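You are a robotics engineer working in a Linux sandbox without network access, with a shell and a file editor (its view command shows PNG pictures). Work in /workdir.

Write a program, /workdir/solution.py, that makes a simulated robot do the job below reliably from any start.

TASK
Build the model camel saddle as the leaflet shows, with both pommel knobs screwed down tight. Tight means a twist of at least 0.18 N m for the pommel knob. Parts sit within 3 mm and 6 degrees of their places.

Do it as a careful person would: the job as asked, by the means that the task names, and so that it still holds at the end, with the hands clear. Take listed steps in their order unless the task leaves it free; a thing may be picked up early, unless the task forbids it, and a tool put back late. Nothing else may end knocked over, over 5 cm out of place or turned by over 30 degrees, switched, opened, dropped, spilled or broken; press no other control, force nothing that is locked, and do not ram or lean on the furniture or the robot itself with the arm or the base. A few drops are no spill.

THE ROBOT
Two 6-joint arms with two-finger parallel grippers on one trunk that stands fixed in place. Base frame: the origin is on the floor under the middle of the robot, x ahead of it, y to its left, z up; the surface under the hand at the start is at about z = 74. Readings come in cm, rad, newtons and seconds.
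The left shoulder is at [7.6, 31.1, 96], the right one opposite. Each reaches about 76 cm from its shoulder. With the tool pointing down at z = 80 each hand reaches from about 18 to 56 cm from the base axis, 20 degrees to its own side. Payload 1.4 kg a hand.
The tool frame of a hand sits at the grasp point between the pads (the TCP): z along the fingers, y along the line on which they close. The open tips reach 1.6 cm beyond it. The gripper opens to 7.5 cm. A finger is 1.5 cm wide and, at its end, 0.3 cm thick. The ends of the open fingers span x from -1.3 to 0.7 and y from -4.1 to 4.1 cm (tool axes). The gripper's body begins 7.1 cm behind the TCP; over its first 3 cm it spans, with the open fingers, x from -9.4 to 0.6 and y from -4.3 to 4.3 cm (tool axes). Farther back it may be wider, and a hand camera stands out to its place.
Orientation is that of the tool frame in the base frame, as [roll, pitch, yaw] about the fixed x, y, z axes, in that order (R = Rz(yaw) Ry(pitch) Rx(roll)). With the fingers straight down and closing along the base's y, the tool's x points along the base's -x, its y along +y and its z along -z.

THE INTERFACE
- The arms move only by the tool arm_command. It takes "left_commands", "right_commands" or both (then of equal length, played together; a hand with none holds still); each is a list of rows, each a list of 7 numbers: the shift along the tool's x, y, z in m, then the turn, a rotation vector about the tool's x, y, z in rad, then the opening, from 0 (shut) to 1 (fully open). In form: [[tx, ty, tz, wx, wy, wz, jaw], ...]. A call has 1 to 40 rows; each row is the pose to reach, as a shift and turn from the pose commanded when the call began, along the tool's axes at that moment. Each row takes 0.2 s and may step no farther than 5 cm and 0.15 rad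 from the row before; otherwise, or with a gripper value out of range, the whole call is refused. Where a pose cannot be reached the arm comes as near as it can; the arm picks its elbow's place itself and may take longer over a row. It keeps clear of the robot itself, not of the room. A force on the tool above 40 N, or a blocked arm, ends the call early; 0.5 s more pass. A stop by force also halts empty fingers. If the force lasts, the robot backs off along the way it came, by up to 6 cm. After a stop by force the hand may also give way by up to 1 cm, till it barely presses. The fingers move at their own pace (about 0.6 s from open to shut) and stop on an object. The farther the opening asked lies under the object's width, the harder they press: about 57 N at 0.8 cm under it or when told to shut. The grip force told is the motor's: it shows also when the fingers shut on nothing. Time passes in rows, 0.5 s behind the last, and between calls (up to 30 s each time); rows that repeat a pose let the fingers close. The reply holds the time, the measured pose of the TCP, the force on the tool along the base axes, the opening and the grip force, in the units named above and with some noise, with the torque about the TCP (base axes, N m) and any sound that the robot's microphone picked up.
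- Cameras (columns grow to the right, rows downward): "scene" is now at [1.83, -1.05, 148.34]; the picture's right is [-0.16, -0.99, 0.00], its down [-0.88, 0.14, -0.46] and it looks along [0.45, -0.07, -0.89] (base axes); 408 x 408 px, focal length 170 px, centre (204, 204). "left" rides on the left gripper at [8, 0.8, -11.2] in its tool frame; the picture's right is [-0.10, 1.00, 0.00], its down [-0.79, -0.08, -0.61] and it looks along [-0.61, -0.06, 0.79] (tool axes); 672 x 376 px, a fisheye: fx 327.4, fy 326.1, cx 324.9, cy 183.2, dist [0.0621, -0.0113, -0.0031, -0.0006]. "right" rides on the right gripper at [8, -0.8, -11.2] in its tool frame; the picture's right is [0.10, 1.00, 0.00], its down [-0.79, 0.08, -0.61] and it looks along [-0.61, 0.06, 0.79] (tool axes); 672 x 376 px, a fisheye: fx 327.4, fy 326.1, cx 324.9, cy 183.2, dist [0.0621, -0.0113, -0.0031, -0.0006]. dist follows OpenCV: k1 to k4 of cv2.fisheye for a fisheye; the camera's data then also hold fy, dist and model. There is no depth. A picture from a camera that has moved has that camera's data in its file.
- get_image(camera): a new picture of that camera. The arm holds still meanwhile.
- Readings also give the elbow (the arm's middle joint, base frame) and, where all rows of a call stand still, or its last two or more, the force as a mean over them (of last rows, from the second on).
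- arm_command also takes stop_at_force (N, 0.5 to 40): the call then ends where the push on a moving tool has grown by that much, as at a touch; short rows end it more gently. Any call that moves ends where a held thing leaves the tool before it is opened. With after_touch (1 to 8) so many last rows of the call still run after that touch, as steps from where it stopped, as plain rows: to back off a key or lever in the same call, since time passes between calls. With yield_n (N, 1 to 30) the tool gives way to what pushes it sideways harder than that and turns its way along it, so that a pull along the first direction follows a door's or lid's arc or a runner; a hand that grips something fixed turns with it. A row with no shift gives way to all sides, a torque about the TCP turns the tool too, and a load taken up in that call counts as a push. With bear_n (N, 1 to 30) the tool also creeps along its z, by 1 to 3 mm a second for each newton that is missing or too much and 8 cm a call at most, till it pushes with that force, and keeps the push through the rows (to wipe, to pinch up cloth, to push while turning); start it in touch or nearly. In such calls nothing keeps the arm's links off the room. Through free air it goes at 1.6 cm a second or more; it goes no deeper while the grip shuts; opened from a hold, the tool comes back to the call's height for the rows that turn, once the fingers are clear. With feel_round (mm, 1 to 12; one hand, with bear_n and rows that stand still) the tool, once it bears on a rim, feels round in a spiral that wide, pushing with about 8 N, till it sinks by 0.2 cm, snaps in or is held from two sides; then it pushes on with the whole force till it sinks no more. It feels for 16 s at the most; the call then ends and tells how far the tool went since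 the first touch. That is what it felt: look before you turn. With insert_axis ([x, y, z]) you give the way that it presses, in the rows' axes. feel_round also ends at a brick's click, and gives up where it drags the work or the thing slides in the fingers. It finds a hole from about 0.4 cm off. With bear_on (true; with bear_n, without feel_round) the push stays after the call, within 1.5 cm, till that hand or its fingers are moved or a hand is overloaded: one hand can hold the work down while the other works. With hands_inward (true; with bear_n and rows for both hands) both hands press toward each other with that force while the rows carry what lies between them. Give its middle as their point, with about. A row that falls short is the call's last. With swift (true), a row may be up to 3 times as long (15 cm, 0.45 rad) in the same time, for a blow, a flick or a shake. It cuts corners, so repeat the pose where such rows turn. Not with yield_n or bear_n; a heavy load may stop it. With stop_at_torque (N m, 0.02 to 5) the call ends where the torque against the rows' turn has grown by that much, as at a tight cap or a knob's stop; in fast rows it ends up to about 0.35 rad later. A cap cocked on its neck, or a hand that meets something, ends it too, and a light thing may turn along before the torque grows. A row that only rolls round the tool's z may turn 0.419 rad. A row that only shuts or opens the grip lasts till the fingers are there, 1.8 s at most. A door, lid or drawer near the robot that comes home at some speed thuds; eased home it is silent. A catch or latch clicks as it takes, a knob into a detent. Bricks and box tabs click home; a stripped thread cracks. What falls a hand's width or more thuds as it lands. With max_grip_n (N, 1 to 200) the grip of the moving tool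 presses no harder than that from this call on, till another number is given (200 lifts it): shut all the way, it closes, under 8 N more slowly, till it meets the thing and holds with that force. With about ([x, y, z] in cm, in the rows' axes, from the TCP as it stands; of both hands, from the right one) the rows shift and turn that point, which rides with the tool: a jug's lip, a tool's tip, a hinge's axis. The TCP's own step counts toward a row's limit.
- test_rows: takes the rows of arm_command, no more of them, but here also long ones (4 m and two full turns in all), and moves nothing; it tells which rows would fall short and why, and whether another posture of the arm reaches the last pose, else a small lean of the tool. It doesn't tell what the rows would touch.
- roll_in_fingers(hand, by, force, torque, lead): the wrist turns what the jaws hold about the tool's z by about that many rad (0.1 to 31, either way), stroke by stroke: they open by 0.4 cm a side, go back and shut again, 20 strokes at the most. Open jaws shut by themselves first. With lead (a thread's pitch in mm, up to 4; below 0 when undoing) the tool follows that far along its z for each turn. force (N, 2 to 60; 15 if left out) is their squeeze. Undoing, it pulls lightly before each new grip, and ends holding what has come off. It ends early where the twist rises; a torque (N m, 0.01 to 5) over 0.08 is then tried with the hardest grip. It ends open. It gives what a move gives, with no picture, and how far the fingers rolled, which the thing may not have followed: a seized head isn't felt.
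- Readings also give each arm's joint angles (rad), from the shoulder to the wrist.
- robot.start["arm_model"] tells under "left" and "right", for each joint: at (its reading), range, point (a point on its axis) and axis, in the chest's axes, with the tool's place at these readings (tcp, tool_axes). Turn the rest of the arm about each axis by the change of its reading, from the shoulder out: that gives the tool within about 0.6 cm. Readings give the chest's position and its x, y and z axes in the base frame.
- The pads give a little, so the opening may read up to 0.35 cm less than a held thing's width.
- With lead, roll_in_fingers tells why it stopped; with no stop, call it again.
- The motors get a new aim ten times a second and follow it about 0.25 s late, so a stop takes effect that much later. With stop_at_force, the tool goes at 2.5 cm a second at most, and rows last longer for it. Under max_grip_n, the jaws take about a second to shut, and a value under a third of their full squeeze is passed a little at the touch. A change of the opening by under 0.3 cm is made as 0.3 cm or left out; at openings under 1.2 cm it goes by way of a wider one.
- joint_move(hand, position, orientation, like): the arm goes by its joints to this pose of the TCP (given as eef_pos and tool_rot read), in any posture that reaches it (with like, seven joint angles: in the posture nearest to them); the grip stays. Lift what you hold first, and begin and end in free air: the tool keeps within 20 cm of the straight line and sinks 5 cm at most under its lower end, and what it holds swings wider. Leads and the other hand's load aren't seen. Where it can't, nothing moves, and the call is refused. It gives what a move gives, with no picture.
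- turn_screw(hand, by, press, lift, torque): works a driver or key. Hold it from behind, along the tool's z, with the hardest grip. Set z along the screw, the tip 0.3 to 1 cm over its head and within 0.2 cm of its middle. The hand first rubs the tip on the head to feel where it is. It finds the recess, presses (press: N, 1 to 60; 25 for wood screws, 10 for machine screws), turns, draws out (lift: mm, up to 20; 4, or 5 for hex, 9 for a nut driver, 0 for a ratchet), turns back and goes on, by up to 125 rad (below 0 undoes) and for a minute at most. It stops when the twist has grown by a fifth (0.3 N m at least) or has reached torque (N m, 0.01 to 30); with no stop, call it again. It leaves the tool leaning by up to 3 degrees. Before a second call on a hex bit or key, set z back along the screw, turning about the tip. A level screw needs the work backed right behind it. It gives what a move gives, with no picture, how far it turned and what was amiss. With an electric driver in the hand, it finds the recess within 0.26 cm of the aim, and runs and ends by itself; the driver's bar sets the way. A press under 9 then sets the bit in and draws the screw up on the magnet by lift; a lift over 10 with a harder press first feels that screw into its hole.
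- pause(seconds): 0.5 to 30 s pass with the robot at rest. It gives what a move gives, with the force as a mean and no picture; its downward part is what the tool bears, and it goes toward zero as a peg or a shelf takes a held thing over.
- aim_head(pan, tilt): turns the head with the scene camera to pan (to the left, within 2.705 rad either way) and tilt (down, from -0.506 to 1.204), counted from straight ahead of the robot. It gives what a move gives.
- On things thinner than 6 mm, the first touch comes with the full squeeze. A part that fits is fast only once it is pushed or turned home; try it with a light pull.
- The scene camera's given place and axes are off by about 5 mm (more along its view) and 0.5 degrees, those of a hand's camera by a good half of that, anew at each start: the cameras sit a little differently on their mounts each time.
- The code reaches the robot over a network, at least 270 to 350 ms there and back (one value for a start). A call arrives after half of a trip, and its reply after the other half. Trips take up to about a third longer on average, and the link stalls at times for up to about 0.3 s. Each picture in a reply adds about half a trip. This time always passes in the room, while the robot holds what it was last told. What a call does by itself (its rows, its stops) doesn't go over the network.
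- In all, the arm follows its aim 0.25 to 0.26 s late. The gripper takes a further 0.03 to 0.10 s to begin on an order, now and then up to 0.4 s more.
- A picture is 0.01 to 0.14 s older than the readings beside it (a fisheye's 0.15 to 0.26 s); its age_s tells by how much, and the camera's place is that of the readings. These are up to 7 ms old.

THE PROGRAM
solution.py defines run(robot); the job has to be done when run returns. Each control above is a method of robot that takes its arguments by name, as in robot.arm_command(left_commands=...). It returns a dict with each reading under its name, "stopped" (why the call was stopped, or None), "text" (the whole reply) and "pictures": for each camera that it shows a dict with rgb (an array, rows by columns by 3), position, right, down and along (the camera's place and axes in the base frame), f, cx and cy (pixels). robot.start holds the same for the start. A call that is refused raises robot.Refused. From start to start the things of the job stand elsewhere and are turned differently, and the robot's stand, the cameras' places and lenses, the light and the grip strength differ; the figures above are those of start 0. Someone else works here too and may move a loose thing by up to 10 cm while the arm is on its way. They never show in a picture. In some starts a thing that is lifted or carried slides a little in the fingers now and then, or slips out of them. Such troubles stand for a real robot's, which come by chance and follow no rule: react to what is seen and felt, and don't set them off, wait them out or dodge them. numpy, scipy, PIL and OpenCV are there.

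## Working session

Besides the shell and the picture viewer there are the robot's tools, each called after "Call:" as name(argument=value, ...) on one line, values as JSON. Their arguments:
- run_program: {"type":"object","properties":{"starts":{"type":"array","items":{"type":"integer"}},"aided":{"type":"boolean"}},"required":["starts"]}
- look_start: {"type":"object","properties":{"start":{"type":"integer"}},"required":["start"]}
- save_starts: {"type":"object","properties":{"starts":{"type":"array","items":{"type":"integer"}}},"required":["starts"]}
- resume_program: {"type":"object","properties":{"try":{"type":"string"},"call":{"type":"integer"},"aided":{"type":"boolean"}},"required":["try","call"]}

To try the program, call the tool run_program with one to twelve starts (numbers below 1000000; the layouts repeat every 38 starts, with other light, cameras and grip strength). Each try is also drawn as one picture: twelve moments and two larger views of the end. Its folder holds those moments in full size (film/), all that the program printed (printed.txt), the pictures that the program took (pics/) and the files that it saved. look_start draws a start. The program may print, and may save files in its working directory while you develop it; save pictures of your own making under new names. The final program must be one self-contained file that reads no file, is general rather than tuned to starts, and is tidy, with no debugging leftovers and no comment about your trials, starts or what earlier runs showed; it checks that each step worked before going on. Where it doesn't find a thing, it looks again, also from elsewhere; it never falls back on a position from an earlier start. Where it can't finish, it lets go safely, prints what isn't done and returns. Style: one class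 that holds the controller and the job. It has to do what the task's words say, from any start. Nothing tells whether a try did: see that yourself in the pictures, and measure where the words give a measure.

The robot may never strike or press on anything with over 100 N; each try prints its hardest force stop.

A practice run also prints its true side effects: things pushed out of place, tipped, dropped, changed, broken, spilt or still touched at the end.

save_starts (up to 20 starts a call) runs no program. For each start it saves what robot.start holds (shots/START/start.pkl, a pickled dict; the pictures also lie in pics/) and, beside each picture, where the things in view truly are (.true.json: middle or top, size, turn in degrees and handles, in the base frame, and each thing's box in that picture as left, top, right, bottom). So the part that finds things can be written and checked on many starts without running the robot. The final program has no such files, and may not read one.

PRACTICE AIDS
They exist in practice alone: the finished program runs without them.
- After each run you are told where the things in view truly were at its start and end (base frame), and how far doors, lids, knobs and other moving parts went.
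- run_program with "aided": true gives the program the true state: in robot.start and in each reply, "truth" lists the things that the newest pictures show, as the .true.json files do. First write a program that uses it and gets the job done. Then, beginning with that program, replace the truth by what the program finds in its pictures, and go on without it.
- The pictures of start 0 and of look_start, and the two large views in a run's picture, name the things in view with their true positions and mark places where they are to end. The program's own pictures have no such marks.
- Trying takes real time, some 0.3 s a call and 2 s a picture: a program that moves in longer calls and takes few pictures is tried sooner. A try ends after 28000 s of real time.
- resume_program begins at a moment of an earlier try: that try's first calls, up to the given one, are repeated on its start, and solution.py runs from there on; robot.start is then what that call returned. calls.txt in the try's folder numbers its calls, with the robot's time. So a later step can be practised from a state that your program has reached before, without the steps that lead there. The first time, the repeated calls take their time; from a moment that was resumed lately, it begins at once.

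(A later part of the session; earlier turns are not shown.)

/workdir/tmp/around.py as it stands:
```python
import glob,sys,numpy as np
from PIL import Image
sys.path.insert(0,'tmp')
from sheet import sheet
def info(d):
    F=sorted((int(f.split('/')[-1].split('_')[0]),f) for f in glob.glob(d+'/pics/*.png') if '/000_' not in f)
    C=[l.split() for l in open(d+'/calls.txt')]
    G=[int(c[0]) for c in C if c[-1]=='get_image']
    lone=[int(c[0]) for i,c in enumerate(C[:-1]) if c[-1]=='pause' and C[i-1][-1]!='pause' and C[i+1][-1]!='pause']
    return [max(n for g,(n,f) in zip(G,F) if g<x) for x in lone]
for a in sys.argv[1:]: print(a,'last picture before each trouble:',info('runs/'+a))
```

```bash
cd /workdir && sed -n 1000,1279p src/7_job.py; sed -n 1,295p src/7_job.py
```

```text
    def loose(self, sort):
        return [thing for thing in self.things if thing.kind is sort and self.root(thing) is not self.frame]

    @contextmanager
    def in_thought(self):
        """Things that are rearranged within are put back afterwards."""
        saved = [(thing.T, thing.base) for thing in self.things]
        yield
        for thing, (T, base) in zip(self.things, saved):
            thing.T, thing.base = T, base

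    def ways(self, sort):
        """For each loose part and free slot: the plan to bring it straight there, and its cost or a detour's."""
        for thing in self.loose(sort):
            for slot in self.free_slots(sort):
                target = self.frame.T @ slot
                plan = self.plan(thing, thing.T, target)
                cost = plan.cost
                if cost > regrip_cost(sort):
                    ends = [min(self.plan(thing, T, T).cost, HOPELESS) for T in (thing.T, target)]
                    cost = min(cost, regrip_cost(sort) + ends[0] / 2 + ends[1])
                yield Record(cost=min(cost, 2 * HOPELESS), thing=thing, slot=slot, plan=plan)

    def best_way(self, sort):
        """The way to bring a part after which the other one of its sort follows best; `total` is the cost of both."""
        best = None
        for way in sorted(self.ways(sort), key=cost_of):
            if not best or way.cost + 0.3 < best.total:
                with self.in_thought():
                    way.thing.T, way.thing.base = self.frame.T @ way.slot, self.frame
                    way.total = way.cost + min((other.cost for other in self.ways(sort)), default=0)
                if not best or way.total < best.total - 0.1:
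                    best = way
        return best

    def room_at(self, sites, thing):
        """How far a thing is from the saddle on each of the sites."""
        cloud = apply(thing.T, thing.kind.form.cloud[::3])
        return np.array([-depth_in(FOOTPRINT, apply(inv(site), cloud)).max() for site in sites])

    def movable(self):
        return [thing for thing in self.standing() if thing.kind in STEPS]

    def assemble(self, sort):
        """Puts the parts of a sort in their slots, in thought."""
        for thing, slot in zip(self.loose(sort), self.free_slots(sort)):
            thing.T, thing.base = self.frame.T @ slot, self.frame

    def hemmed_in(self, thing, T):
        """Whether a part at this pose would be much harder to take beside the growing saddle than now."""
        if depth_in(FOOTPRINT, apply(inv(self.site) @ T, thing.kind.form.hull.corners)).max() < -10:
            return False
        now = self.plan(thing, T, T).cost
        with self.in_thought():
            self.shift(self.frame, self.site)
            for sort in STEPS[:STEPS.index(thing.kind)]:
                self.assemble(sort)
            return self.plan(thing, T, T).cost > now + 2 * DETOUR

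    def moves_to_site(self):
        """The plans that clear small parts away from the site and stand the frame there, played through in thought."""
        plans, moving = [], apart(self.site, self.frame.T) > 2.5
        for thing in self.movable():
            in_the_way = moving and self.room_at([self.site], thing)[0] < 2
            if in_the_way or self.hemmed_in(thing, thing.T):
                spots = (spot for spot in self.free_spots(thing, thing.T[:3, 3]) if not self.hemmed_in(thing, spot))
                plan = cheapest(self.plan(thing, thing.T, spot) for spot in islice(spots, 10))
                if plan is not NO_PLAN:
                    plans.append(plan)
                    self.shift(thing, plan.target)
                elif in_the_way:
                    return [NO_PLAN]
        if moving:
            plans.append(self.plan(self.frame, self.frame.T, self.site))
            self.shift(self.frame, self.site)
        return plans

    def rehearse(self, site, enough):
        """The cost of the whole job with the frame at the site, added up till it is `enough`."""
        self.site = site
        with self.in_thought():
            total = sum(DETOUR + plan.cost / 2 for plan in self.moves_to_site())
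            for sort in STEPS:
                if total < enough:
                    total += self.best_way(sort).total
                    self.assemble(sort)
        return total

    def sites(self):
        """Places for the frame, unlike each other, those first that promise most by reach and room."""
        sites = np.array([pose([x, y, TABLE], rz(rad(angle))) for x in np.arange(29, 58, 2.5)
                          for y in range(-27, 28, 3) for angle in range(0, 180, 15)])
        corners = sites[:, None, :3, :3] @ FOOTPRINT.corners[..., None] + sites[:, None, :3, 3:]
        sites = sites[(depth_in(self.table, corners[..., 0]).min(1) > 1) & (corners[..., 0, 0].min(1) > BEAM_FRONT + 3)]
        costs = np.zeros(len(sites))
        for thing in self.things:
            if thing is not self.frame and not thing.base:
                rooms, clearing = self.room_at(sites, thing), 2 * DETOUR if thing.kind in STEPS else np.inf
                costs += np.where(rooms > 2, 0.25 * np.maximum(7 - rooms, 0), clearing)
        sites, costs = sites[costs < np.inf], costs[costs < np.inf]
        costs += self.rough_cost(FRAME, self.frame.T, sites) / 2
        for sort in STEPS:
            things, slots = self.loose(sort), self.free_slots(sort)
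            table = np.zeros((len(things), len(slots), len(sites)))
            for j, slot in enumerate(slots):
                regrip = np.minimum(regrip_cost(sort) + self.rough_cost(sort, sites @ slot, sites @ slot), HOPELESS)
                for i, thing in enumerate(things):
                    table[i, j] = np.minimum(self.rough_cost(sort, thing.T, sites @ slot), regrip)
            costs += np.minimum(table.trace(), table[::-1].trace())
        while np.isfinite(costs).any():
            site = sites[costs.argmin()]
            yield site
            costs[apart(sites, site) < 4.5] = np.inf

    def choose_site(self):
        """Settles where the saddle is built: where the frame stands, or where the arms reach it better."""
        best, least = self.frame.T, self.rehearse(self.frame.T, np.inf)
        for i, site in enumerate(islice(self.sites(), 40)):
            if i >= 12 and least < HOPELESS:
                break
            cost = self.rehearse(site, least)
            if cost < least:
                best, least = site, cost
        self.site = best

    # ------------------------------------------------------------ the job

    def detour(self, thing, target, least):
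        """The best plan to stand a part on a handier spot on its way to the target, if both legs cost under `least`."""
        best, spots = NO_PLAN, np.array(list(self.free_spots(thing, thing.T[:3, 3])))
        if len(spots):
            extra = regrip_cost(thing.kind) - DETOUR / 2 + norm((spots - thing.T)[:, :2, 3], axis=1) / 80
            rough = extra + self.rough_cost(thing.kind, thing.T, spots) / 2 + self.rough_cost(thing.kind, spots, target)
            for i in np.argsort(rough):
                if rough[i] < least:
                    plan = self.plan(thing, thing.T, spots[i])
                    cost = extra[i] + plan.cost / 2 + self.plan(thing, spots[i], target).cost
                    if cost < least:
                        best, least = plan, cost
        return best

    def find_no_way(self, thing):
        """Gives up a plan. The next ones may keep smaller margins; failing that, the thing is looked for anew."""
        if self.strain < MOST_STRAIN:
            self.strain += 1
        else:
            self.root(thing).lost = ASTRAY
        raise RuntimeError(f"no arm can bring the {thing.kind.name}")

    def stand_up(self, thing):
        """Picks up a round part that has fallen over: to stand it up, or else to lay it so that this can follow."""
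        spots = list(islice(self.free_spots(thing, thing.T[:3, 3]), 0, None, 3))

        def upright(source):
            return cheapest(self.plan(thing, source, spot) for spot in spots)

        plan = upright(thing.T)
        if plan is NO_PLAN:
            rest = thing.kind.falls[int(thing.T[2, 2] < -0.9)]
            sides = [spot @ quarter @ rest for spot in spots for quarter in thing.kind.turns[::4]]
            plans = [plan for plan in (self.plan(thing, thing.T, side) for side in sides) if plan is not NO_PLAN]
            plans.sort(key=lambda plan: plan.cost + self.rough_cost(thing.kind, plan.target, np.array(spots)).min())
            plan = min(plans[:8], key=lambda plan: plan.cost + upright(plan.target).cost, default=NO_PLAN)
        if plan is NO_PLAN:
            self.find_no_way(thing)
        self.pick(plan, errand=plan.target)

    def draw_out(self, seat):
        """Draws a seat that lies too near the robot to be gripped outward, with one finger in one of its holes."""
        tools, cloud = seat.T @ HOOKS, self.cloud([seat])
        options = [(*self.best_turn(arm, SEAT, tools, self.reach_cost(arm, tools, PICK_RISE), PICK_RISE, cloud), arm)
                   for arm in self.arms]
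        _, index, arm = min(options, key=lambda option: option[0])
        if index is None:
            raise RuntimeError("no finger gets to the seat")
        self.reach_round(arm, seat, HOOKS[index])
        seat.lost = ASTRAY
        self.set_jaw(arm, 3)
        self.glide(arm, pose([3.5, 0, 0]) @ self.tool(arm), 0.3, touch=True)
        self.retreat(arm)

    def fetch(self, sort):
        """Picks up the next part, to fit it or to stand it on a handier spot first."""
        for thing in self.loose(sort):
            if sort.round and thing.T[2, 2] < 0.9:
                return self.stand_up(thing)
        way = self.best_way(sort)
        if way.cost < way.plan.cost:
            plan = self.detour(way.thing, self.frame.T @ way.slot, way.plan.cost)
            if plan is not NO_PLAN:
                return self.pick(plan, errand=plan.target)
        if way.plan is NO_PLAN:
            self.find_no_way(way.thing)
        return self.pick(way.plan, slot=way.slot)

    def next_step(self):
        return next((sort for sort in STEPS if self.free_slots(sort)), None)

    def undone(self):
        """What is still to do, in the leaflet's order."""
        return ([f"fit the {sort.name}" for sort in STEPS for _ in self.free_slots(sort)]
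                + ["tighten the knob" for part in self.group(self.frame) if part.kind is KNOB and not part.tight])

    def work(self):
        """Does whatever comes next."""
        if self.missing():
            return self.survey()
        for arm in self.arms:
            if arm.load:
                return self.deliver(arm)
        for seat in self.loose(SEAT):
            if seat.T[0, 3] < BEAM_FRONT + 8 and self.plan(seat, seat.T, seat.T) is NO_PLAN:
                return self.draw_out(seat)
        fitted = self.group(self.frame)[1:]
        for part in fitted:
            if part.kind is KNOB and not part.tight:
                return self.screw_on(part)
        if not fitted:
            if self.site is None:
                self.choose_site()
            with self.in_thought():
                plans = self.moves_to_site()
            if NO_PLAN in plans:
                self.site = None
                raise RuntimeError("the frame cannot be brought to its site")
            if plans:
                return self.pick(plans[0], errand=plans[0].target)
        return self.fetch(self.next_step())

    def retreat(self, arm):
        """After a trouble: notes if the load has slipped out, lets go of all but a load, and rises clear."""
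        thing = arm.load
        arm.setbacks += 1
        if thing and arm.width < thing.kind.width - 0.6:
            self.follow_loads()
            arm.load = None
            self.note_fall(thing)
        if not arm.load and arm.jaw == 0 and arm.width > 0.3:
            self.set_jaw(arm, arm.width + 2.4)
        for _ in range(4):
            goal = raised(self.tool(arm), 2.5)
            if self.room_now(arm) >= 5 or slack(self.joints(arm, goal)) < 0:
                break
            self.glide(arm, goal, 0.7)

    def attempt(self, action, *arguments):
        """Tells whether the action went well; if not, the arms draw back."""
        try:
            action(*arguments)
            return True
        except (RuntimeError, self.robot.Refused) as trouble:
            print("trouble:", trouble)
            self.troubles += 1
        if action != self.retreat:
            self.note(self.robot.pause(seconds=1))
            for arm in self.arms:
                self.attempt(self.retreat, arm)
        return False

    def build(self):
        fewest = len(self.undone())
        for _ in range(120):
            if not self.undone() or self.troubles > MOST_TROUBLES:
                break
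            self.attempt(self.work)
            if len(self.undone()) < fewest:
                fewest, self.troubles, self.strain = len(self.undone()), 0, 0
        for arm in self.arms:
            for action in (self.put_away, self.put_away, self.put_away, self.lay_down):
                if arm.load:
                    self.attempt(action, arm)
            for _ in range(3):
                self.attempt(self.park, arm)
        undone = ", ".join(self.undone())
        print("not done: " + undone if undone else "The saddle is built and both knobs are tight.")


def run(robot):
    SaddleBuilder(robot).build()
# ---------------------------------------------------------------- the job

# The tool's true pose differs from its reading by a shift and a turn in the axes before the last joint.
# Their sigmas: for a constant, for a slope along each joint and for a part that holds only nearby.
USUAL_JOINTS = np.array([0, 0.5, 1.6, 1.0, 0, 0])
ERROR_SIGMA = np.ravel([[0.35, 0.35, 0.55] + [rad(2.2)] * 3, [0.35, 0.7, 0.35] + [rad(0.7)] * 3]
                       + [[0.35] * 3 + [rad(0.7)] * 3] * 4
                       + [[0.15] * 3 + [rad(0.7)] * 3, [0.12] * 3 + [rad(0.25)] * 3])
BACKLASH = np.array([0.08] * 3 + [rad(0.15)] * 3)
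FRICTION = rad([0.08, 0.42, 0.22, 0.32, 0.12, 0.12])
MOST_SAG = rad([0.8, 2.0, 1.7, 1.7, 1.2, 1.0])
PARKED = np.array([1.2, 0, 1.7, 1.2, 0, 0])
MIN_SLACK = 0.06
MIN_ROOM = 0.15
PICK_RISE = 3.2
GENTLE, FIRM = 8, 200
THREAD, LEAD, TIGHT, HOLD_DOWN = 0.62, 0.1, 0.26, 12
TRIES = [(0.25 * i, 0.2 * j, 0) for i, j in ((0, 0), (0, 0), (1, 0), (-1, 0), (0, 1), (0, -1),
                                             (1, 1), (-1, -1), (1, -1), (-1, 1), (2, 0), (-2, 0))]
ASTRAY, SIGHT = 14.0, 52.0
MOST_TROUBLES, MOST_STRAIN = 10, 3
DETOUR, HOPELESS = 2.2, 30.0
NO_PLAN = Record(cost=np.inf)
FOOTPRINT = box([0, 0, 10], [25, 15.2, 20])


def cost_of(option):
    return option.cost


def cheapest(plans):
    return min(plans, key=cost_of, default=NO_PLAN)


def falls_of(thing):
    """The ways in which a thing may lie that has slipped out or has been lost more than once."""
    return thing.kind.falls if thing.searches > 2 and not thing.base else []


def play_of(thing):
    """How a thing may be shifted and turned from its believed pose: in its seat, on the table, or as it has fallen."""
    if thing.base:
        return freedom(0.04, 0.04, 0, 0, 0, 0.004)
    if thing.kind in FLAT and falls_of(thing):
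        return freedom(1, 1, 1, 0.08, 0.08, 0.08) * thing.doubt
    level = freedom(1, 1, 0, 0, 0, 0.3 if thing.kind.round else 1 / 12)
    return adjoint(pose(R=thing.T[:3, :3].T)) @ level * thing.doubt


def regrip_cost(sort):
    """Lattices and arches stand on the table only on their narrow tenons."""
    return DETOUR * (3 if sort in FLAT else 1)


def apart(sites, site):
    """How far the frame's ends are, at most, from where they would be on another site."""
    return norm((sites - site)[..., :2, 3], axis=-1) + 12 * np.abs(sites[..., :2, 0] @ site[:2, 1])


class SaddleBuilder:
    """Moves the arms by what the cameras show and builds the saddle step by step."""

    def __init__(self, robot):
        self.robot = robot
        self.random = np.random.default_rng(0)
        self.arms = [Record(name=name, side=side, jaw=1.0, load=None, hold=None, setbacks=0, calibrated=False,
                            errors=0 * ERROR_SIGMA, spread=np.diag(ERROR_SIGMA ** 2), seen_at=USUAL_JOINTS,
                            sag=np.zeros(6), lens=make_view(robot.start["pictures"][name]))
                     for name, side in (("left", 1), ("right", -1))]
        self.note(robot.start)
        for arm in self.arms:
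            arm.aim, arm.mount = arm.read, inv(arm.read) @ arm.lens.T
        self.table = self.site = None
        self.troubles = self.strain = 0
        self.things = []
        self.add(LEAFLET)
        self.frame = self.add(FRAME)
        for sort, content, places in RACKS:
            rack = self.add(sort)
            for local in places:
                self.add(content, rack, local)
        for sort in (SEAT, KNOB, KNOB, COLLAR, COLLAR):
            self.add(sort)

    # ------------------------------------------------------------ readings and plain moves

    def note(self, reply):
        for arm in self.arms:
            R = Rotation.from_euler("xyz", reply[arm.name + "_tool_rot"]).as_matrix()
            arm.read = pose(reply[arm.name + "_eef_pos"], R)
            arm.width = reply[arm.name + "_width"]
        return reply

    def error_terms(self, arm, joints):
        nearness = np.exp(-(norm(joints - arm.seen_at, axis=-1, keepdims=True) / 0.6) ** 2)
        return np.concatenate([np.ones_like(nearness), joints - USUAL_JOINTS, nearness], -1)

    def error_at(self, arm, read):
        """The true pose of the tool in the axes of its reading, for one or many readings."""
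        joints = joints_of(arm.side, read)
        error = self.error_terms(arm, joints) @ arm.errors.reshape(-1, 6)
        roll = poses_of(0, joints[..., 5:] * UP)
        return roll @ poses_of(error[..., :3], error[..., 3:]) @ np.swapaxes(roll, -1, -2)

    def tool(self, arm):
        return arm.read @ self.error_at(arm, arm.read)

    def as_read(self, arm, T, rounds=3):
        """What the readings tell when the tool truly is at T."""
        read = T
        for _ in range(rounds):
            read = T @ inv(self.error_at(arm, read))
        return read

    def joints(self, arm, T=None, rounds=3):
        """The joints' readings now, or with the tool at T."""
        return joints_of(arm.side, arm.read if T is None else self.as_read(arm, T, rounds))

    def send(self, arm, path, touch=False, **options):
        """Plays a path of joint readings. The command leads each joint by its sag and by its friction."""
        start = self.joints(arm)
        lead, commands = joints_of(arm.side, arm.aim) - start, []
        for before, joints in zip([start, start, *path], [start, *path]):
            lead = np.clip(lead + 4 * (joints - before), arm.sag - FRICTION, arm.sag + FRICTION)
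            commands.append(tool_of(arm.side, joints + lead))
        for first in range(0, len(commands), 20):
            chunk = commands[first:first + 20]
            rows = [[*(untwist(inv(arm.aim) @ T) * [0.01, 0.01, 0.01, 1, 1, 1]), arm.jaw] for T in chunk]
            reply = self.note(self.robot.arm_command(**{arm.name + "_commands": rows}, **options))
            arm.aim = chunk[-1]
            if reply["stopped"] or "out of reach" in reply["text"]:
                arm.aim, arm.sag = arm.read, np.zeros(6)
                raise RuntimeError(f"the arm was stopped: {reply['stopped'] or 'a pose is out of reach'}")
        if not touch:
            lead += path[-1] - self.joints(arm)
            arm.sag = np.clip(np.clip(arm.sag, lead - FRICTION, lead + FRICTION), -MOST_SAG, MOST_SAG)
        return reply

    def glide(self, arm, T, step=1.5, touch=False):
        """One straight move of the tool to T, with time to settle."""
        goal = self.as_read(arm, T)
        distance, angle = gap(arm.read, goal)
        count = int(max(distance / step, angle / 0.09)) + 1
        poses = np.array([between(arm.read, goal, min(i / count, 1)) for i in range(1, count + 4)])
        return self.send(arm, joints_of(arm.side, poses), touch)

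    def move(self, arm, T, step=1.5):
        """A straight move through free air, repeated where it falls short."""
        for _ in range(3):
            self.glide(arm, T, step)
            distance, angle = gap(self.tool(arm), T)
            if not 0.6 < distance + 6 * angle < 3:
                break
        if distance + 6 * angle > 1.2:
            raise RuntimeError("the hand does not get to its place")

    def set_jaw(self, arm, width, squeeze=FIRM):
        arm.jaw = float(np.clip(width / FULL_OPENING, 0, 1))
        self.send(arm, [self.joints(arm)] * (2 if squeeze == FIRM else 8), touch=True, max_grip_n=squeeze)

    # ------------------------------------------------------------ what is where

    def add(self, sort, base=None, local=np.eye(4)):
        """A thing that is yet to be found. `lost` tells how far from its last place a thing may be."""
        self.things.append(Record(tag=object(), kind=sort, T=raised(local, -999), base=base, local=local, doubt=1.0,
                                  lost=0.0 if base else np.inf, searches=0, misses=0, home=None, tight=False))
        return self.things[-1]

    def group(self, thing):
        """The thing and all that it carries."""
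        return [thing] + [part for other in self.things if other.base is thing for part in self.group(other)]

    def root(self, thing):
        return self.root(thing.base) if thing.base else thing

    def standing(self):
        """The things that stand on the table."""
        held = [arm.load for arm in self.arms]
        return [thing for thing in self.things
                if not (thing.base or thing.lost or thing in held or thing.kind is LEAFLET)]

    def shift(self, thing, T):
        motion = T @ inv(thing.T)
        for member in self.group(thing):
            member.T = motion @ member.T

    def note_fall(self, thing):
        """A thing that has fallen is looked for on the table round the place under it."""
        thing.T = pose([*thing.T[:2, 3], TABLE], rz(heading(thing.T)))
        thing.base, thing.lost = None, ASTRAY
        thing.searches += 2

    def follow_loads(self):
        for arm in self.arms:
            if arm.load:
                self.shift(arm.load, self.tool(arm) @ arm.hold)

    def bodies(self, without=()):
        """The (shape, pose) of the things whose place is known."""
        self.follow_loads()
        return [(BEAM_SHADE, np.eye(4))] + [(thing.kind.form, thing.T) for thing in self.things
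                                            if not (thing in without or self.root(thing).lost)]

    def held(self, arm):
        """The (shape, pose in the tool's axes) of the load."""
        return [(arm.load.kind.form, arm.hold)] if arm.load else []

    def hand(self, arm):
        return hand_solids(arm.width if arm.load else max(arm.width, arm.jaw * FULL_OPENING), self.held(arm))

    def cloud(self, without=()):
        """Points on all that is in the way; lost things count where they were last."""
        self.follow_loads()
        return np.vstack([BEAM.cloud] + [apply(thing.T, thing.kind.form.cloud)
                                         for thing in self.things if thing not in without])

    # ------------------------------------------------------------ looking

    def picture(self, camera):
        return make_view(self.robot.get_image(camera=camera)["pictures"][camera])

    def scene_view(self, pan, tilt):
        self.note(self.robot.aim_head(pan=pan, tilt=tilt))
        view = self.picture("scene")
        view.blind = hidden_by_robot(view, [(arm.side, self.joints(arm)) for arm in self.arms])
        view.arm = None
        return view

    def hand_view(self, arm):
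        """A new picture from the hand, with the camera where the arm is believed to hold it."""
        view = self.picture(arm.name)
        joints = self.joints(arm)
        fade = np.r_[np.ones(len(ERROR_SIGMA) - 6), self.error_terms(arm, joints)[-1] * np.ones(6)]
        arm.errors = arm.errors * fade
        arm.spread = arm.spread * np.outer(fade, fade) + np.diag((1 - fade ** 2) * ERROR_SIGMA ** 2)
        arm.spread[-6:, -6:] += np.diag(BACKLASH ** 2)
        arm.seen_at = joints
        view.T = self.tool(arm) @ arm.mount
        view.blind = hidden_by_hand(view, arm.mount, arm.width)
        view.arm, view.table = arm, self.table
        return view

    def camera_span(self, arm):
        """Six directions in which the arm's errors may lie: how they move the camera and change the errors."""
        terms = np.kron(self.error_terms(arm, arm.seen_at), np.eye(6))
        root = np.linalg.cholesky(terms @ arm.spread @ terms.T)
        return adjoint(inv(arm.mount) @ pose(R=rz(arm.seen_at[5]))) @ root, arm.spread @ terms.T @ inv(root).T

    def match(self, view, things, search=0.0, least=0.0):
        """Fits loose things, with what they carry, and the arm's errors to a hand picture.

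        Notes for each whether it was seen: None where too little of it is in view.
        """
        arm = view.arm
        camera, gain = self.camera_span(arm)
        parts = [part for thing in things for part in self.group(thing)]
        blocks = [camera] + [play_of(part) for part in parts]
        ends = np.cumsum([block.shape[1] for block in blocks])
        camera, *spans = [np.pad(block, ((0, 0), (end - block.shape[1], ends[-1] - end)))
                          for block, end in zip(blocks, ends)]
        for part, span in zip(parts, spans):
            span[5] *= not on_end(part.kind, part.T)
            if part.base and not part.kind.round:
                part.T = between(part.T, part.base.T @ part.local, 0.4)
            if part.base:
                span += adjoint(inv(part.T) @ part.base.T) @ spans[parts.index(part.base)]
        movers = [(part.kind.form, part.T, span) for part, span in zip(parts, spans)]
        others = self.bodies(parts)
        reaches = (12, 6, 3, 2) if search else (6, 3, 2)
        fits = [fit_edges(view, movers, camera, others, reaches)]
        if search and fits[0].amount > 8 and fits[0].worst < 0.6:
            main = int(np.argmax(np.trace(fits[0].amounts, axis1=1, axis2=2)))
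            for motion in search_edges(view, [mover[:2] for mover in movers], main, search, (-0.07, 0.0, 0.07), others):
                start = state_for(view, movers[main], camera, motion)
                fits.append(fit_edges(view, movers, camera, others, reaches, start))
        fit = max(fits, key=lambda f: f.share + f.worst - f.cost / (f.amount + 50) - (f.amount < 0.5 * fits[0].amount))
        self.last_fit = fit
        for thing in things:
            own = [self.root(part) is thing for part in parts]
            found = thing.found = tally(fit.hits[own], fit.amounts[own])
            thing.seen = None if found.amount < (8 if thing.kind.round else 40) else bool(
                found.share > 0.47 and found.worst > 0.38 and found.share + found.worst > least)
        good = [thing for thing in things if thing.seen]
        if good and any(thing.seen is False for thing in things):
            self.match(view, good, search)
        elif good:
            arm.errors = arm.errors + gain @ fit.state[:6]
            arm.spread = arm.spread - gain @ (np.eye(6) - fit.spread[:6, :6]) @ gain.T
            view.T = self.tool(arm) @ arm.mount
            for part, T in zip(parts, fit.poses):
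                if self.root(part).seen:
                    part.T, part.doubt = T, 0.12
        for thing in things:
            if search and thing.kind is SEAT:
                self.count_diamonds(view, thing)
```

```bash
cd /workdir && cat runs/052_start730/printed.txt; cat tmp/rerun.py; ls runs/052_start730
```

```text
trouble: the arm was stopped: stopped in row 7 (right hand): the held thing left the tool; the commanded pose is now the measured one
trouble: not found: collar
trouble: the fingers do not get down round the knob
The saddle is built and both knobs are tight.
# replays an unaided try from its pictures: python3 tmp/rerun.py 049_start697 FROM TO [src]
import sys,glob
exec(open('tmp/dev.py').read())
D='runs/'+sys.argv[1];FROM,TO=int(sys.argv[2]),int(sys.argv[3])
FILES=sorted((int(f.split('/')[-1].split('_')[0]),f) for f in glob.glob(D+'/pics/*.png'))
def pic(f): return {**json.load(open(f[:-3]+'json')),'rgb':np.array(Image.open(f).convert('RGB'))}
START=pickle.load(open(f"/workdir/shots/{D.split('start')[1]}/start.pkl",'rb'))
class Fake:
    class Refused(Exception): pass
    start=START
    def pause(s,**k): return None
    def aim_head(s,**k): return None
class Stop(BaseException): pass
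class Re(SaddleBuilder):
    queue=[x for x in FILES if x[0]];n=0;depth=0
    def p(s,*a):
        if s.n>=FROM: print(f'[{s.n}]',*a)
    def note(s,r): return super().note(r) if r else r
    def send(s,arm,path,touch=False,**o): arm.read=arm.aim=tool_of(arm.side,path[-1])
    def set_jaw(s,arm,width,squeeze=0): arm.jaw=float(np.clip(width/7.5,0,1));arm.width=min(width,7.49)
    def shut_on(s,arm,t,lean=0): arm.jaw=0;arm.width=t.kind.width
    def picture(s,c):
        s.n,s.file=s.queue.pop(0)
        if s.n>TO: raise Stop
        assert c in s.file,(c,s.file)
        v=make_view(pic(s.file))
        if c!='scene':
            a=s.arms[c=='right'];r=v.T@inv(s.M[c]);g=gap(r,a.read)
            if g[0]>1.2: print(f'[{s.n}] off',r[:3,3]-a.read[:3,3],round(g[1],2))
            a.read=r
        if s.n==FROM: pickle.dump(dict(Dev.snap(s),file=s.file,cam=c,table=s.table),open('tmp/rerun.pkl','wb'))
        return v
    def match(s,view,things,*a):
        top=not s.depth;s.depth+=1;C=view.T;T0=[t.T for t in things]
        try: super().match(view,things,*a)
        finally: s.depth-=1
        if top: s.p('  match',view.arm.name[0],'cam',six(inv(C)@view.T).round(1),' '.join(f"{t.kind.name.replace(' ','')[-7:]}{'' if t.seen else '!!'}:{t.found.share:.2f}/{t.found.worst:.2f}n{t.found.amount:.0f}d{norm((t.T-T)[:3,3]):.1f}" for t,T in zip(things,T0) if t.seen is not None))
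    def measure_hold(s,view):
        a=view.arm;K=a.taken;super().measure_hold(view);f=s.last_fit
        s.p('  hold'+'*'*(K is not a.taken),a.load.kind.name,f'{f.share:.2f} {f.worst:.2f} n{f.amount:.0f} c{f.cost:.0f}',six(inv(a.gripped)@a.hold))
    def overview(s,arms,points): return super().overview([a for a in s.arms if a.name in s.queue[0][1]],points)
    def come_down(s,arm,thing,goal,heights,within,lever=0.):
        for i,height in enumerate([*heights,*[heights[-1]]*6]):
            s.glide(arm,raised(goal(),height),.5);view=s.look(arm,thing)
            if arm.load and i<len(heights): s.measure_hold(view)
            r=make_view(pic(s.queue[0][1])).T@inv(s.M[arm.name])
            if i+1>=len(heights) and not -.6<(r-arm.read)[2,3]<.8: break
        return True
    def pick(s,plan,**k):
        print(f'[{s.n}] PICK',plan.arm.name,plan.thing.kind.name,plan.thing.T[:2,3]);super().pick(plan,**k)
s=Re(Fake());s.M={a.name:a.mount for a in s.arms}
try: s.build()
except Stop: pass
calls.txt
film
film.png
pics
printed.txt
solution.py
```

```bash
cd /workdir && python3 tmp/around.py 052_start730; ls runs/052_start730/pics | grep png | sed -n 350,430p | tr '\n' ' '; cat src/5_fit.py | sed -n 1,119p; cat src/6_find.py
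```

```text
052_start730 last picture before each trouble: [365, 379, 686]
def freedom(*sigmas):
    """Columns that span a body's possible shifts and turns, in its own axes, one sigma each."""
    return np.diag(sigmas)[:, np.array(sigmas) > 0]


def adjoint(T):
    """Carries a small shift and turn from the axes of T to the axes that T is given in."""
    R, p = T[:3, :3], T[:3, 3]
    return np.block([[R, np.cross(p, R.T).T], [np.zeros((3, 3)), R]])


def fit_edges(view, movers, camera, others=(), reaches=(8, 4, 2), start=0.0):
    """Moves bodies and camera till the bodies' edges lie on those in the picture.

    A mover is (shape, pose, span). A span, like `camera`, turns the common state (one sigma a unit)
    into a shift and turn in the body's own axes. Returns the state, its covariance, the poses,
    and for each mover the amount of edge in view and the amount found, by direction.
    """
    spans = [mover[2] for mover in movers] + [camera]
    origins = [mover[1] for mover in movers] + [view.T]
    state = np.zeros(camera.shape[1]) + start
    view = Record(**vars(view))

    def placed():
        return [T @ twist(span @ state) for T, span in zip(origins, spans)]

    for reach in reaches:
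        *poses, view.T = placed()
        bodies = [(mover[0], T) for mover, T in zip(movers, poses)]
        found = {}
        for i, (form, T) in enumerate(bodies):
            edges = visible_edges(view, form, T, bodies[:i] + bodies[i + 1:] + list(others))
            if len(edges.P):
                found[i] = (edges, *edge_candidates(view, edges, reach))
        for width in np.geomspace(reach * 0.6, max(reach * 0.25, 0.7), 4):
            *poses, view.T = placed()
            H, g = np.eye(len(state)), -state
            hits, amounts = np.zeros((2, len(movers), 2, 2))
            for i, (edges, place, strength) in found.items():
                to_camera = inv(view.T) @ poses[i]
                X = apply(to_camera, edges.P)
                pixels = project(view, X)
                slope = ((project(view, X + 0.01 * np.eye(3)[:, None]) - pixels) * edges.normal).sum(-1).T * 100
                miss = place - ((pixels - edges.pixels) * edges.normal).sum(1, keepdims=True)
                belief = strength * np.exp(-0.5 * (miss / width) ** 2)
                weight = belief / (belief.sum(1, keepdims=True) + 0.15) * edges.weight[:, None] / (2 * width) ** 2
                own = slope @ to_camera[:3, :3]
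                J = np.c_[own, np.cross(edges.P, own)] @ spans[i] - np.c_[slope, np.cross(X, slope)] @ camera
                H += J.T @ (J * weight.sum(1, keepdims=True))
                g = g + J.T @ (weight * miss).sum(1)
                facing = edges.normal * np.sqrt(edges.weight)[:, None]
                amounts[i] = facing.T @ facing
                miss /= np.maximum(0.06 * view.focal[0] / norm(X, axis=1, keepdims=True), 1)
                hits[i] = facing.T @ (facing * (strength * np.exp(-0.5 * miss ** 2)).max(1, keepdims=True))
            state += np.linalg.solve(H, g)
    *poses, eye = placed()
    return Record(state=state, spread=inv(H), cost=state @ state, poses=poses, camera=eye, hits=hits, amounts=amounts,
                  **vars(tally(hits, amounts)))


def tally(hits, amounts):
    """The amount of edge in view and the share of it that was found, in all and in the worst direction."""
    hits, amounts = hits.sum(0), amounts.sum(0) + 1e-6 * np.eye(2)
    return Record(amount=amounts.trace(), share=hits.trace() / amounts.trace(),
                  worst=np.linalg.eigvals(inv(amounts) @ hits).real.min())


def grade_of(fit):
    return fit.share + fit.worst - fit.cost / 120


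def fit_one(view, form, T, span, others=(), reaches=(8, 4, 2)):
    """Fits one body while the camera stays."""
    return fit_edges(view, [(form, T, span)], 0 * span, others, reaches)


def scan_edges(view, bodies, shifts, blur, others=()):
    """For each shift of the bodies, how well their outline runs along steps of brightness in the picture."""
    seen = [visible_edges(view, *body, bodies[:i] + bodies[i + 1:] + list(others), most=60)
            for i, body in enumerate(bodies)]
    points = np.vstack([apply(T, edges.P) for (_, T), edges in zip(bodies, seen)])
    normal, sign, weight = (np.concatenate([getattr(edges, name) for edges in seen])
                            for name in ("normal", "sign", "weight"))
    if not weight.any():
        return np.zeros(len(shifts))
    grey = cv2.GaussianBlur(np.log(view.colours @ GREY + 25), (0, 0), blur)
    slopes = np.dstack(np.gradient(grey)[::-1]) * 2.5 * np.hypot(blur, 0.8)
    pixels = project(view, apply(inv(view.T), points + shifts[:, None]))
    step = (lookup(slopes, pixels) * normal).sum(-1)
    step = np.where(sign > 0, step, 0.6 * np.abs(step))
    return np.where(usable(view, pixels), step / (np.abs(step) + 0.25), 0.15) @ weight / weight.sum()


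def search_edges(view, bodies, main, span, turns=(0.0,), others=(), keep=3):
    """The likeliest motions of the bodies within a shift of `span` and the turns about the main one."""
    middle = bodies[main][1][:3, 3]
    per_pixel = norm(view.T[:3, 3] - middle) / view.focal[0]
    step = max(span / 10, 1.2 * per_pixel)
    line = np.arange(-int(span / step), int(span / step) + 1) * step
    shifts = np.array(list(product(line, line))) @ axes_across(UP + unit(view.T[:3, 3] - middle))
    spins = [pose(middle, rz(angle)) @ pose(-middle) for angle in turns]
    blur = 0.6 * step / per_pixel
    scores = np.array([scan_edges(view, [(form, spin @ T) for form, T in bodies], shifts, blur, others)
                       for spin in spins])
    best = []
    for _ in range(keep):
        i, j = np.unravel_index(scores.argmax(), scores.shape)
        best.append(pose(shifts[j]) @ spins[i])
        scores[max(i - 1, 0):i + 2, norm(shifts - shifts[j], axis=1) < 2.5 * step] = -np.inf
    return best


def state_for(view, mover, camera, motion):
    """The smallest state that shows the mover as if it had made the motion."""
    _, T, span = mover
    relative = span - adjoint(inv(T) @ view.T) @ camera
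    across = axes_across(apply(inv(T), view.T[:3, 3]))
    rows = np.block([[across, np.zeros((2, 3))], [np.zeros(3), T[2, :3]]])
    return np.linalg.pinv(rows @ relative) @ rows @ untwist(inv(T) @ motion @ T)
# ---------------------------------------------------------------- finding things


def table_grid(step, xs=(14, 100), ys=(-80, 80)):
    return np.stack(np.meshgrid(np.arange(*xs, step), np.arange(*ys, step), TABLE), -1).reshape(-1, 3)


def pixels_of(view, points):
    return project(view, apply(inv(view.T), points))


def in_picture(view, points, margin, distance):
    """Which of the points lie within the distance and show in the picture, with a margin in cm round them."""
    around = points[:, None] + margin * np.vstack([np.eye(3), -np.eye(3)])
    return usable(view, pixels_of(view, around)).all(1) & (norm(points - view.T[:3, 3], axis=1) < distance)


def table_colour(view):
    pixels = pixels_of(view, table_grid(1, (22, 66), (-44, 44)))
    samples = np.vstack([lookup(view.colours, pixels[usable(view, pixels)]), view.colours[::60, ::60].reshape(-1, 3)])
    brightness = samples.sum(1)
    return np.median(samples[brightness >= np.percentile(brightness, 55)], 0)


def surroundings(view):
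    """The picture without its small dark things."""
    return cv2.morphologyEx(cv2.GaussianBlur(view.colours, (0, 0), 2), cv2.MORPH_CLOSE, np.ones((71, 71), np.uint8))


def tint_of(view, ground):
    """How dark, how red and how yellow each pixel is beside the colour of the ground."""
    red, green, blue = np.moveaxis(np.log((view.colours + 12) / (ground + 12)), -1, 0).astype(np.float32)
    return -blue, red - green, green - blue


def likeness(tint, hue):
    """How much each pixel looks like a thing of that hue, from 0 to 1."""
    dark, red, yellow = tint
    if hue is None:
        return np.clip((0.5 - dark) * 5, 0, 1) * np.clip(-yellow * 15 - 0.3, 0, 1)
    depth = np.maximum(dark, 0.4)
    miss = np.hypot(red / depth - hue[0], yellow / depth - hue[1]) / 0.12
    return np.clip((dark - 0.25) * 4, 0, 1) * (0.25 + 0.75 * np.exp(-0.5 * miss ** 2))


def mean_within(view, image, form, T):
    """The mean of an image over the pixels that show a shape."""
    inside = covered(view, [(piece, inv(view.T) @ T) for piece in form.solids], 0) & ~view.blind
    return image[inside].sum() / max(inside.sum(), 1)


def find_table(view):
    """An upright prism on the table's outline: the hull of the largest patch of its colour."""
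    points = table_grid(1, (5, 125), (-90, 90))
    pixels = pixels_of(view, points)
    dark, red, yellow = lookup(np.dstack(tint_of(view, table_colour(view))), pixels).T
    glare = lookup(view.colours, pixels)[:, 1] > 240
    plain = usable(view, pixels) & (dark < 0.75) & (red < 0.26) & (red + yellow < 0.35) & ((yellow > -0.08) | glare)
    plain = cv2.morphologyEx(np.uint8(plain).reshape(180, 120), cv2.MORPH_OPEN, np.ones((3, 3), np.uint8))
    patches = cv2.connectedComponents(plain)[1].ravel()
    if not patches.any():
        raise RuntimeError("the table is not in view")
    top = points[patches == np.bincount(patches)[1:].argmax() + 1]
    return solid(np.vstack([top - 99 * UP, top + 99 * UP]))


def spots_on(table, step):
    """Places on the table where a thing may stand, also those in front that the robot hides from its head."""
    spots = table_grid(step)
    return spots[np.maximum(depth_in(table, spots), depth_in(table, spots + [6, 0, 0])) > 2]


def colour_test(view, parts, others):
    """A function that tells, for shifts of a pose of the (kind, local pose) parts, how well the picture's colours fit.

    It returns the likeness within the parts' outline and the likeness just outside it.
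    """
    tint = tint_of(view, surroundings(view) if parts[0][0].round else table_colour(view))
    known = covered(view, [(piece, inv(view.T) @ T) for form, T in others if form is not BEAM_SHADE
                           for piece in form.solids], 1)
    known |= ~usable(view, np.indices(view.size).T, 0)
    maps, samples = [], []
    for sort, local in parts:
        cloud = sort.form.cloud[sort.form.cloud[:, 2] > 0.9]
        maps.append(cv2.GaussianBlur(np.where(known, 0.2, likeness(tint, sort.hue)).astype(np.float32), (0, 0), 0.7))
        samples.append(apply(local, cloud[np.linspace(0, len(cloud) - 1, 100 // (len(parts) + 1)).astype(int)]))
    corners = np.vstack([apply(local, sort.form.hull.corners) for sort, local in parts])
    corners = corners[np.unique((corners @ unit(box([0, 0, 0], [2, 2, 2], 1).corners + 0.01).T).argmax(0))]
    directions = ring(1, 0, sides=12)[:, :2]
    anything = np.max(maps, 0)

    def test(T, shifts):
        inside = np.mean([lookup(image, pixels_of(view, apply(T, points) + shifts[:, None])).mean(1)
                          for image, points in zip(maps, samples)], 0)
        pixels = pixels_of(view, apply(T, corners) + shifts[:, None])
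        margin = 1 + 0.8 * view.focal[0] / norm(T[:3, 3] + shifts - view.T[:3, 3], axis=1)
        rim = np.take_along_axis(pixels, (pixels @ directions.T).argmax(1)[..., None], 1)
        rim += margin[:, None, None] * directions
        rim = np.hstack([rim + share * (np.roll(rim, 1, 1) - rim) for share in (0.25, 0.75)])
        return inside, lookup(anything, rim).mean(1)

    return test


def find(view, parts, spots, others):
    """The best pose of the (kind, local pose) parts on one of the spots, and its grade; 0 if there is none.

    Colours propose poses; each is then fitted to the picture's edges and has to stand that test.
    """
    main, rest = parts[0]
    spots = spots[usable(view, pixels_of(view, spots + 1.5 * UP), -30)]
    spots = spots[first_hit(view.T[:3, 3], spots + [4, 0, 1.5], [(BEAM_SHADE, np.eye(4))]) > 1]
    if not len(spots):
        return None, 0.0
    test = colour_test(view, parts, others)
    even = main not in (LEAFLET, KNOB, *FLAT) and norm(sum(local[:2, 3] for _, local in parts)) < 2
    period = np.pi if even else 2 * np.pi
    step = rad(30 if main.round else 10)
    angles = np.zeros(1) if on_end(main, rest) else np.arange(0, period - 0.01, step)
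    scores = np.array([np.subtract(*test(pose(R=rz(angle)), spots)) for angle in angles])
    if main is LEAFLET:
        scores[np.stack([np.sin(angles), -np.cos(angles)], 1) @ unit(view.T[:2, 3] - spots[:, :2]).T < 0.5] = 0
    span = freedom(1, 1, *np.multiply([0.8, 0.12, 0.12], main in FLAT), 0 if on_end(main, rest) else 0.57 * step)
    best, best_grade = None, 0.0
    for _ in range(12):
        i, j = np.unravel_index(scores.argmax(), scores.shape)
        if scores[i, j] < 0.15:
            break
        scores[np.ix_(np.abs(wrap(angles - angles[i], period)) < 1.1 * step, norm(spots - spots[j], axis=1) < 2)] = 0
        T = pose(spots[j], rz(angles[i]))
        if main.round:
            shifts = table_grid(0.2, (-1.4, 1.5), (-1.4, 1.5)) * [1, 1, 0]
            T = pose(shifts[scan_edges(view, [(main.form, T @ rest)], shifts, 1.0, others).argmax()]) @ T
        reach = int(np.clip((0.4 if main.round else 1.5) * view.focal[0] / norm(view.T[:3, 3] - spots[j]), 4, 16))
        movers = [(sort.form, T @ local, adjoint(inv(local)) @ span) for sort, local in parts]
        fit = fit_edges(view, movers, 0 * span, others, (reach, reach * 2 // 3, 3, 2))
        T = T @ twist(span @ fit.state)
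        match = np.subtract(*test(T, np.zeros((1, 3))))[0]
        grade = fit.share + fit.worst + match
        alone = all(norm((T - other)[:3, 3]) > 3.2 for _, other in others)
        enough = fit.amount > (8 if main.round else 15)
        if alone and enough and fit.share > 0.5 and fit.worst > 0.4 and match > 0.22 and grade > best_grade:
            best, best_grade = T, grade
    return best, best_grade
```

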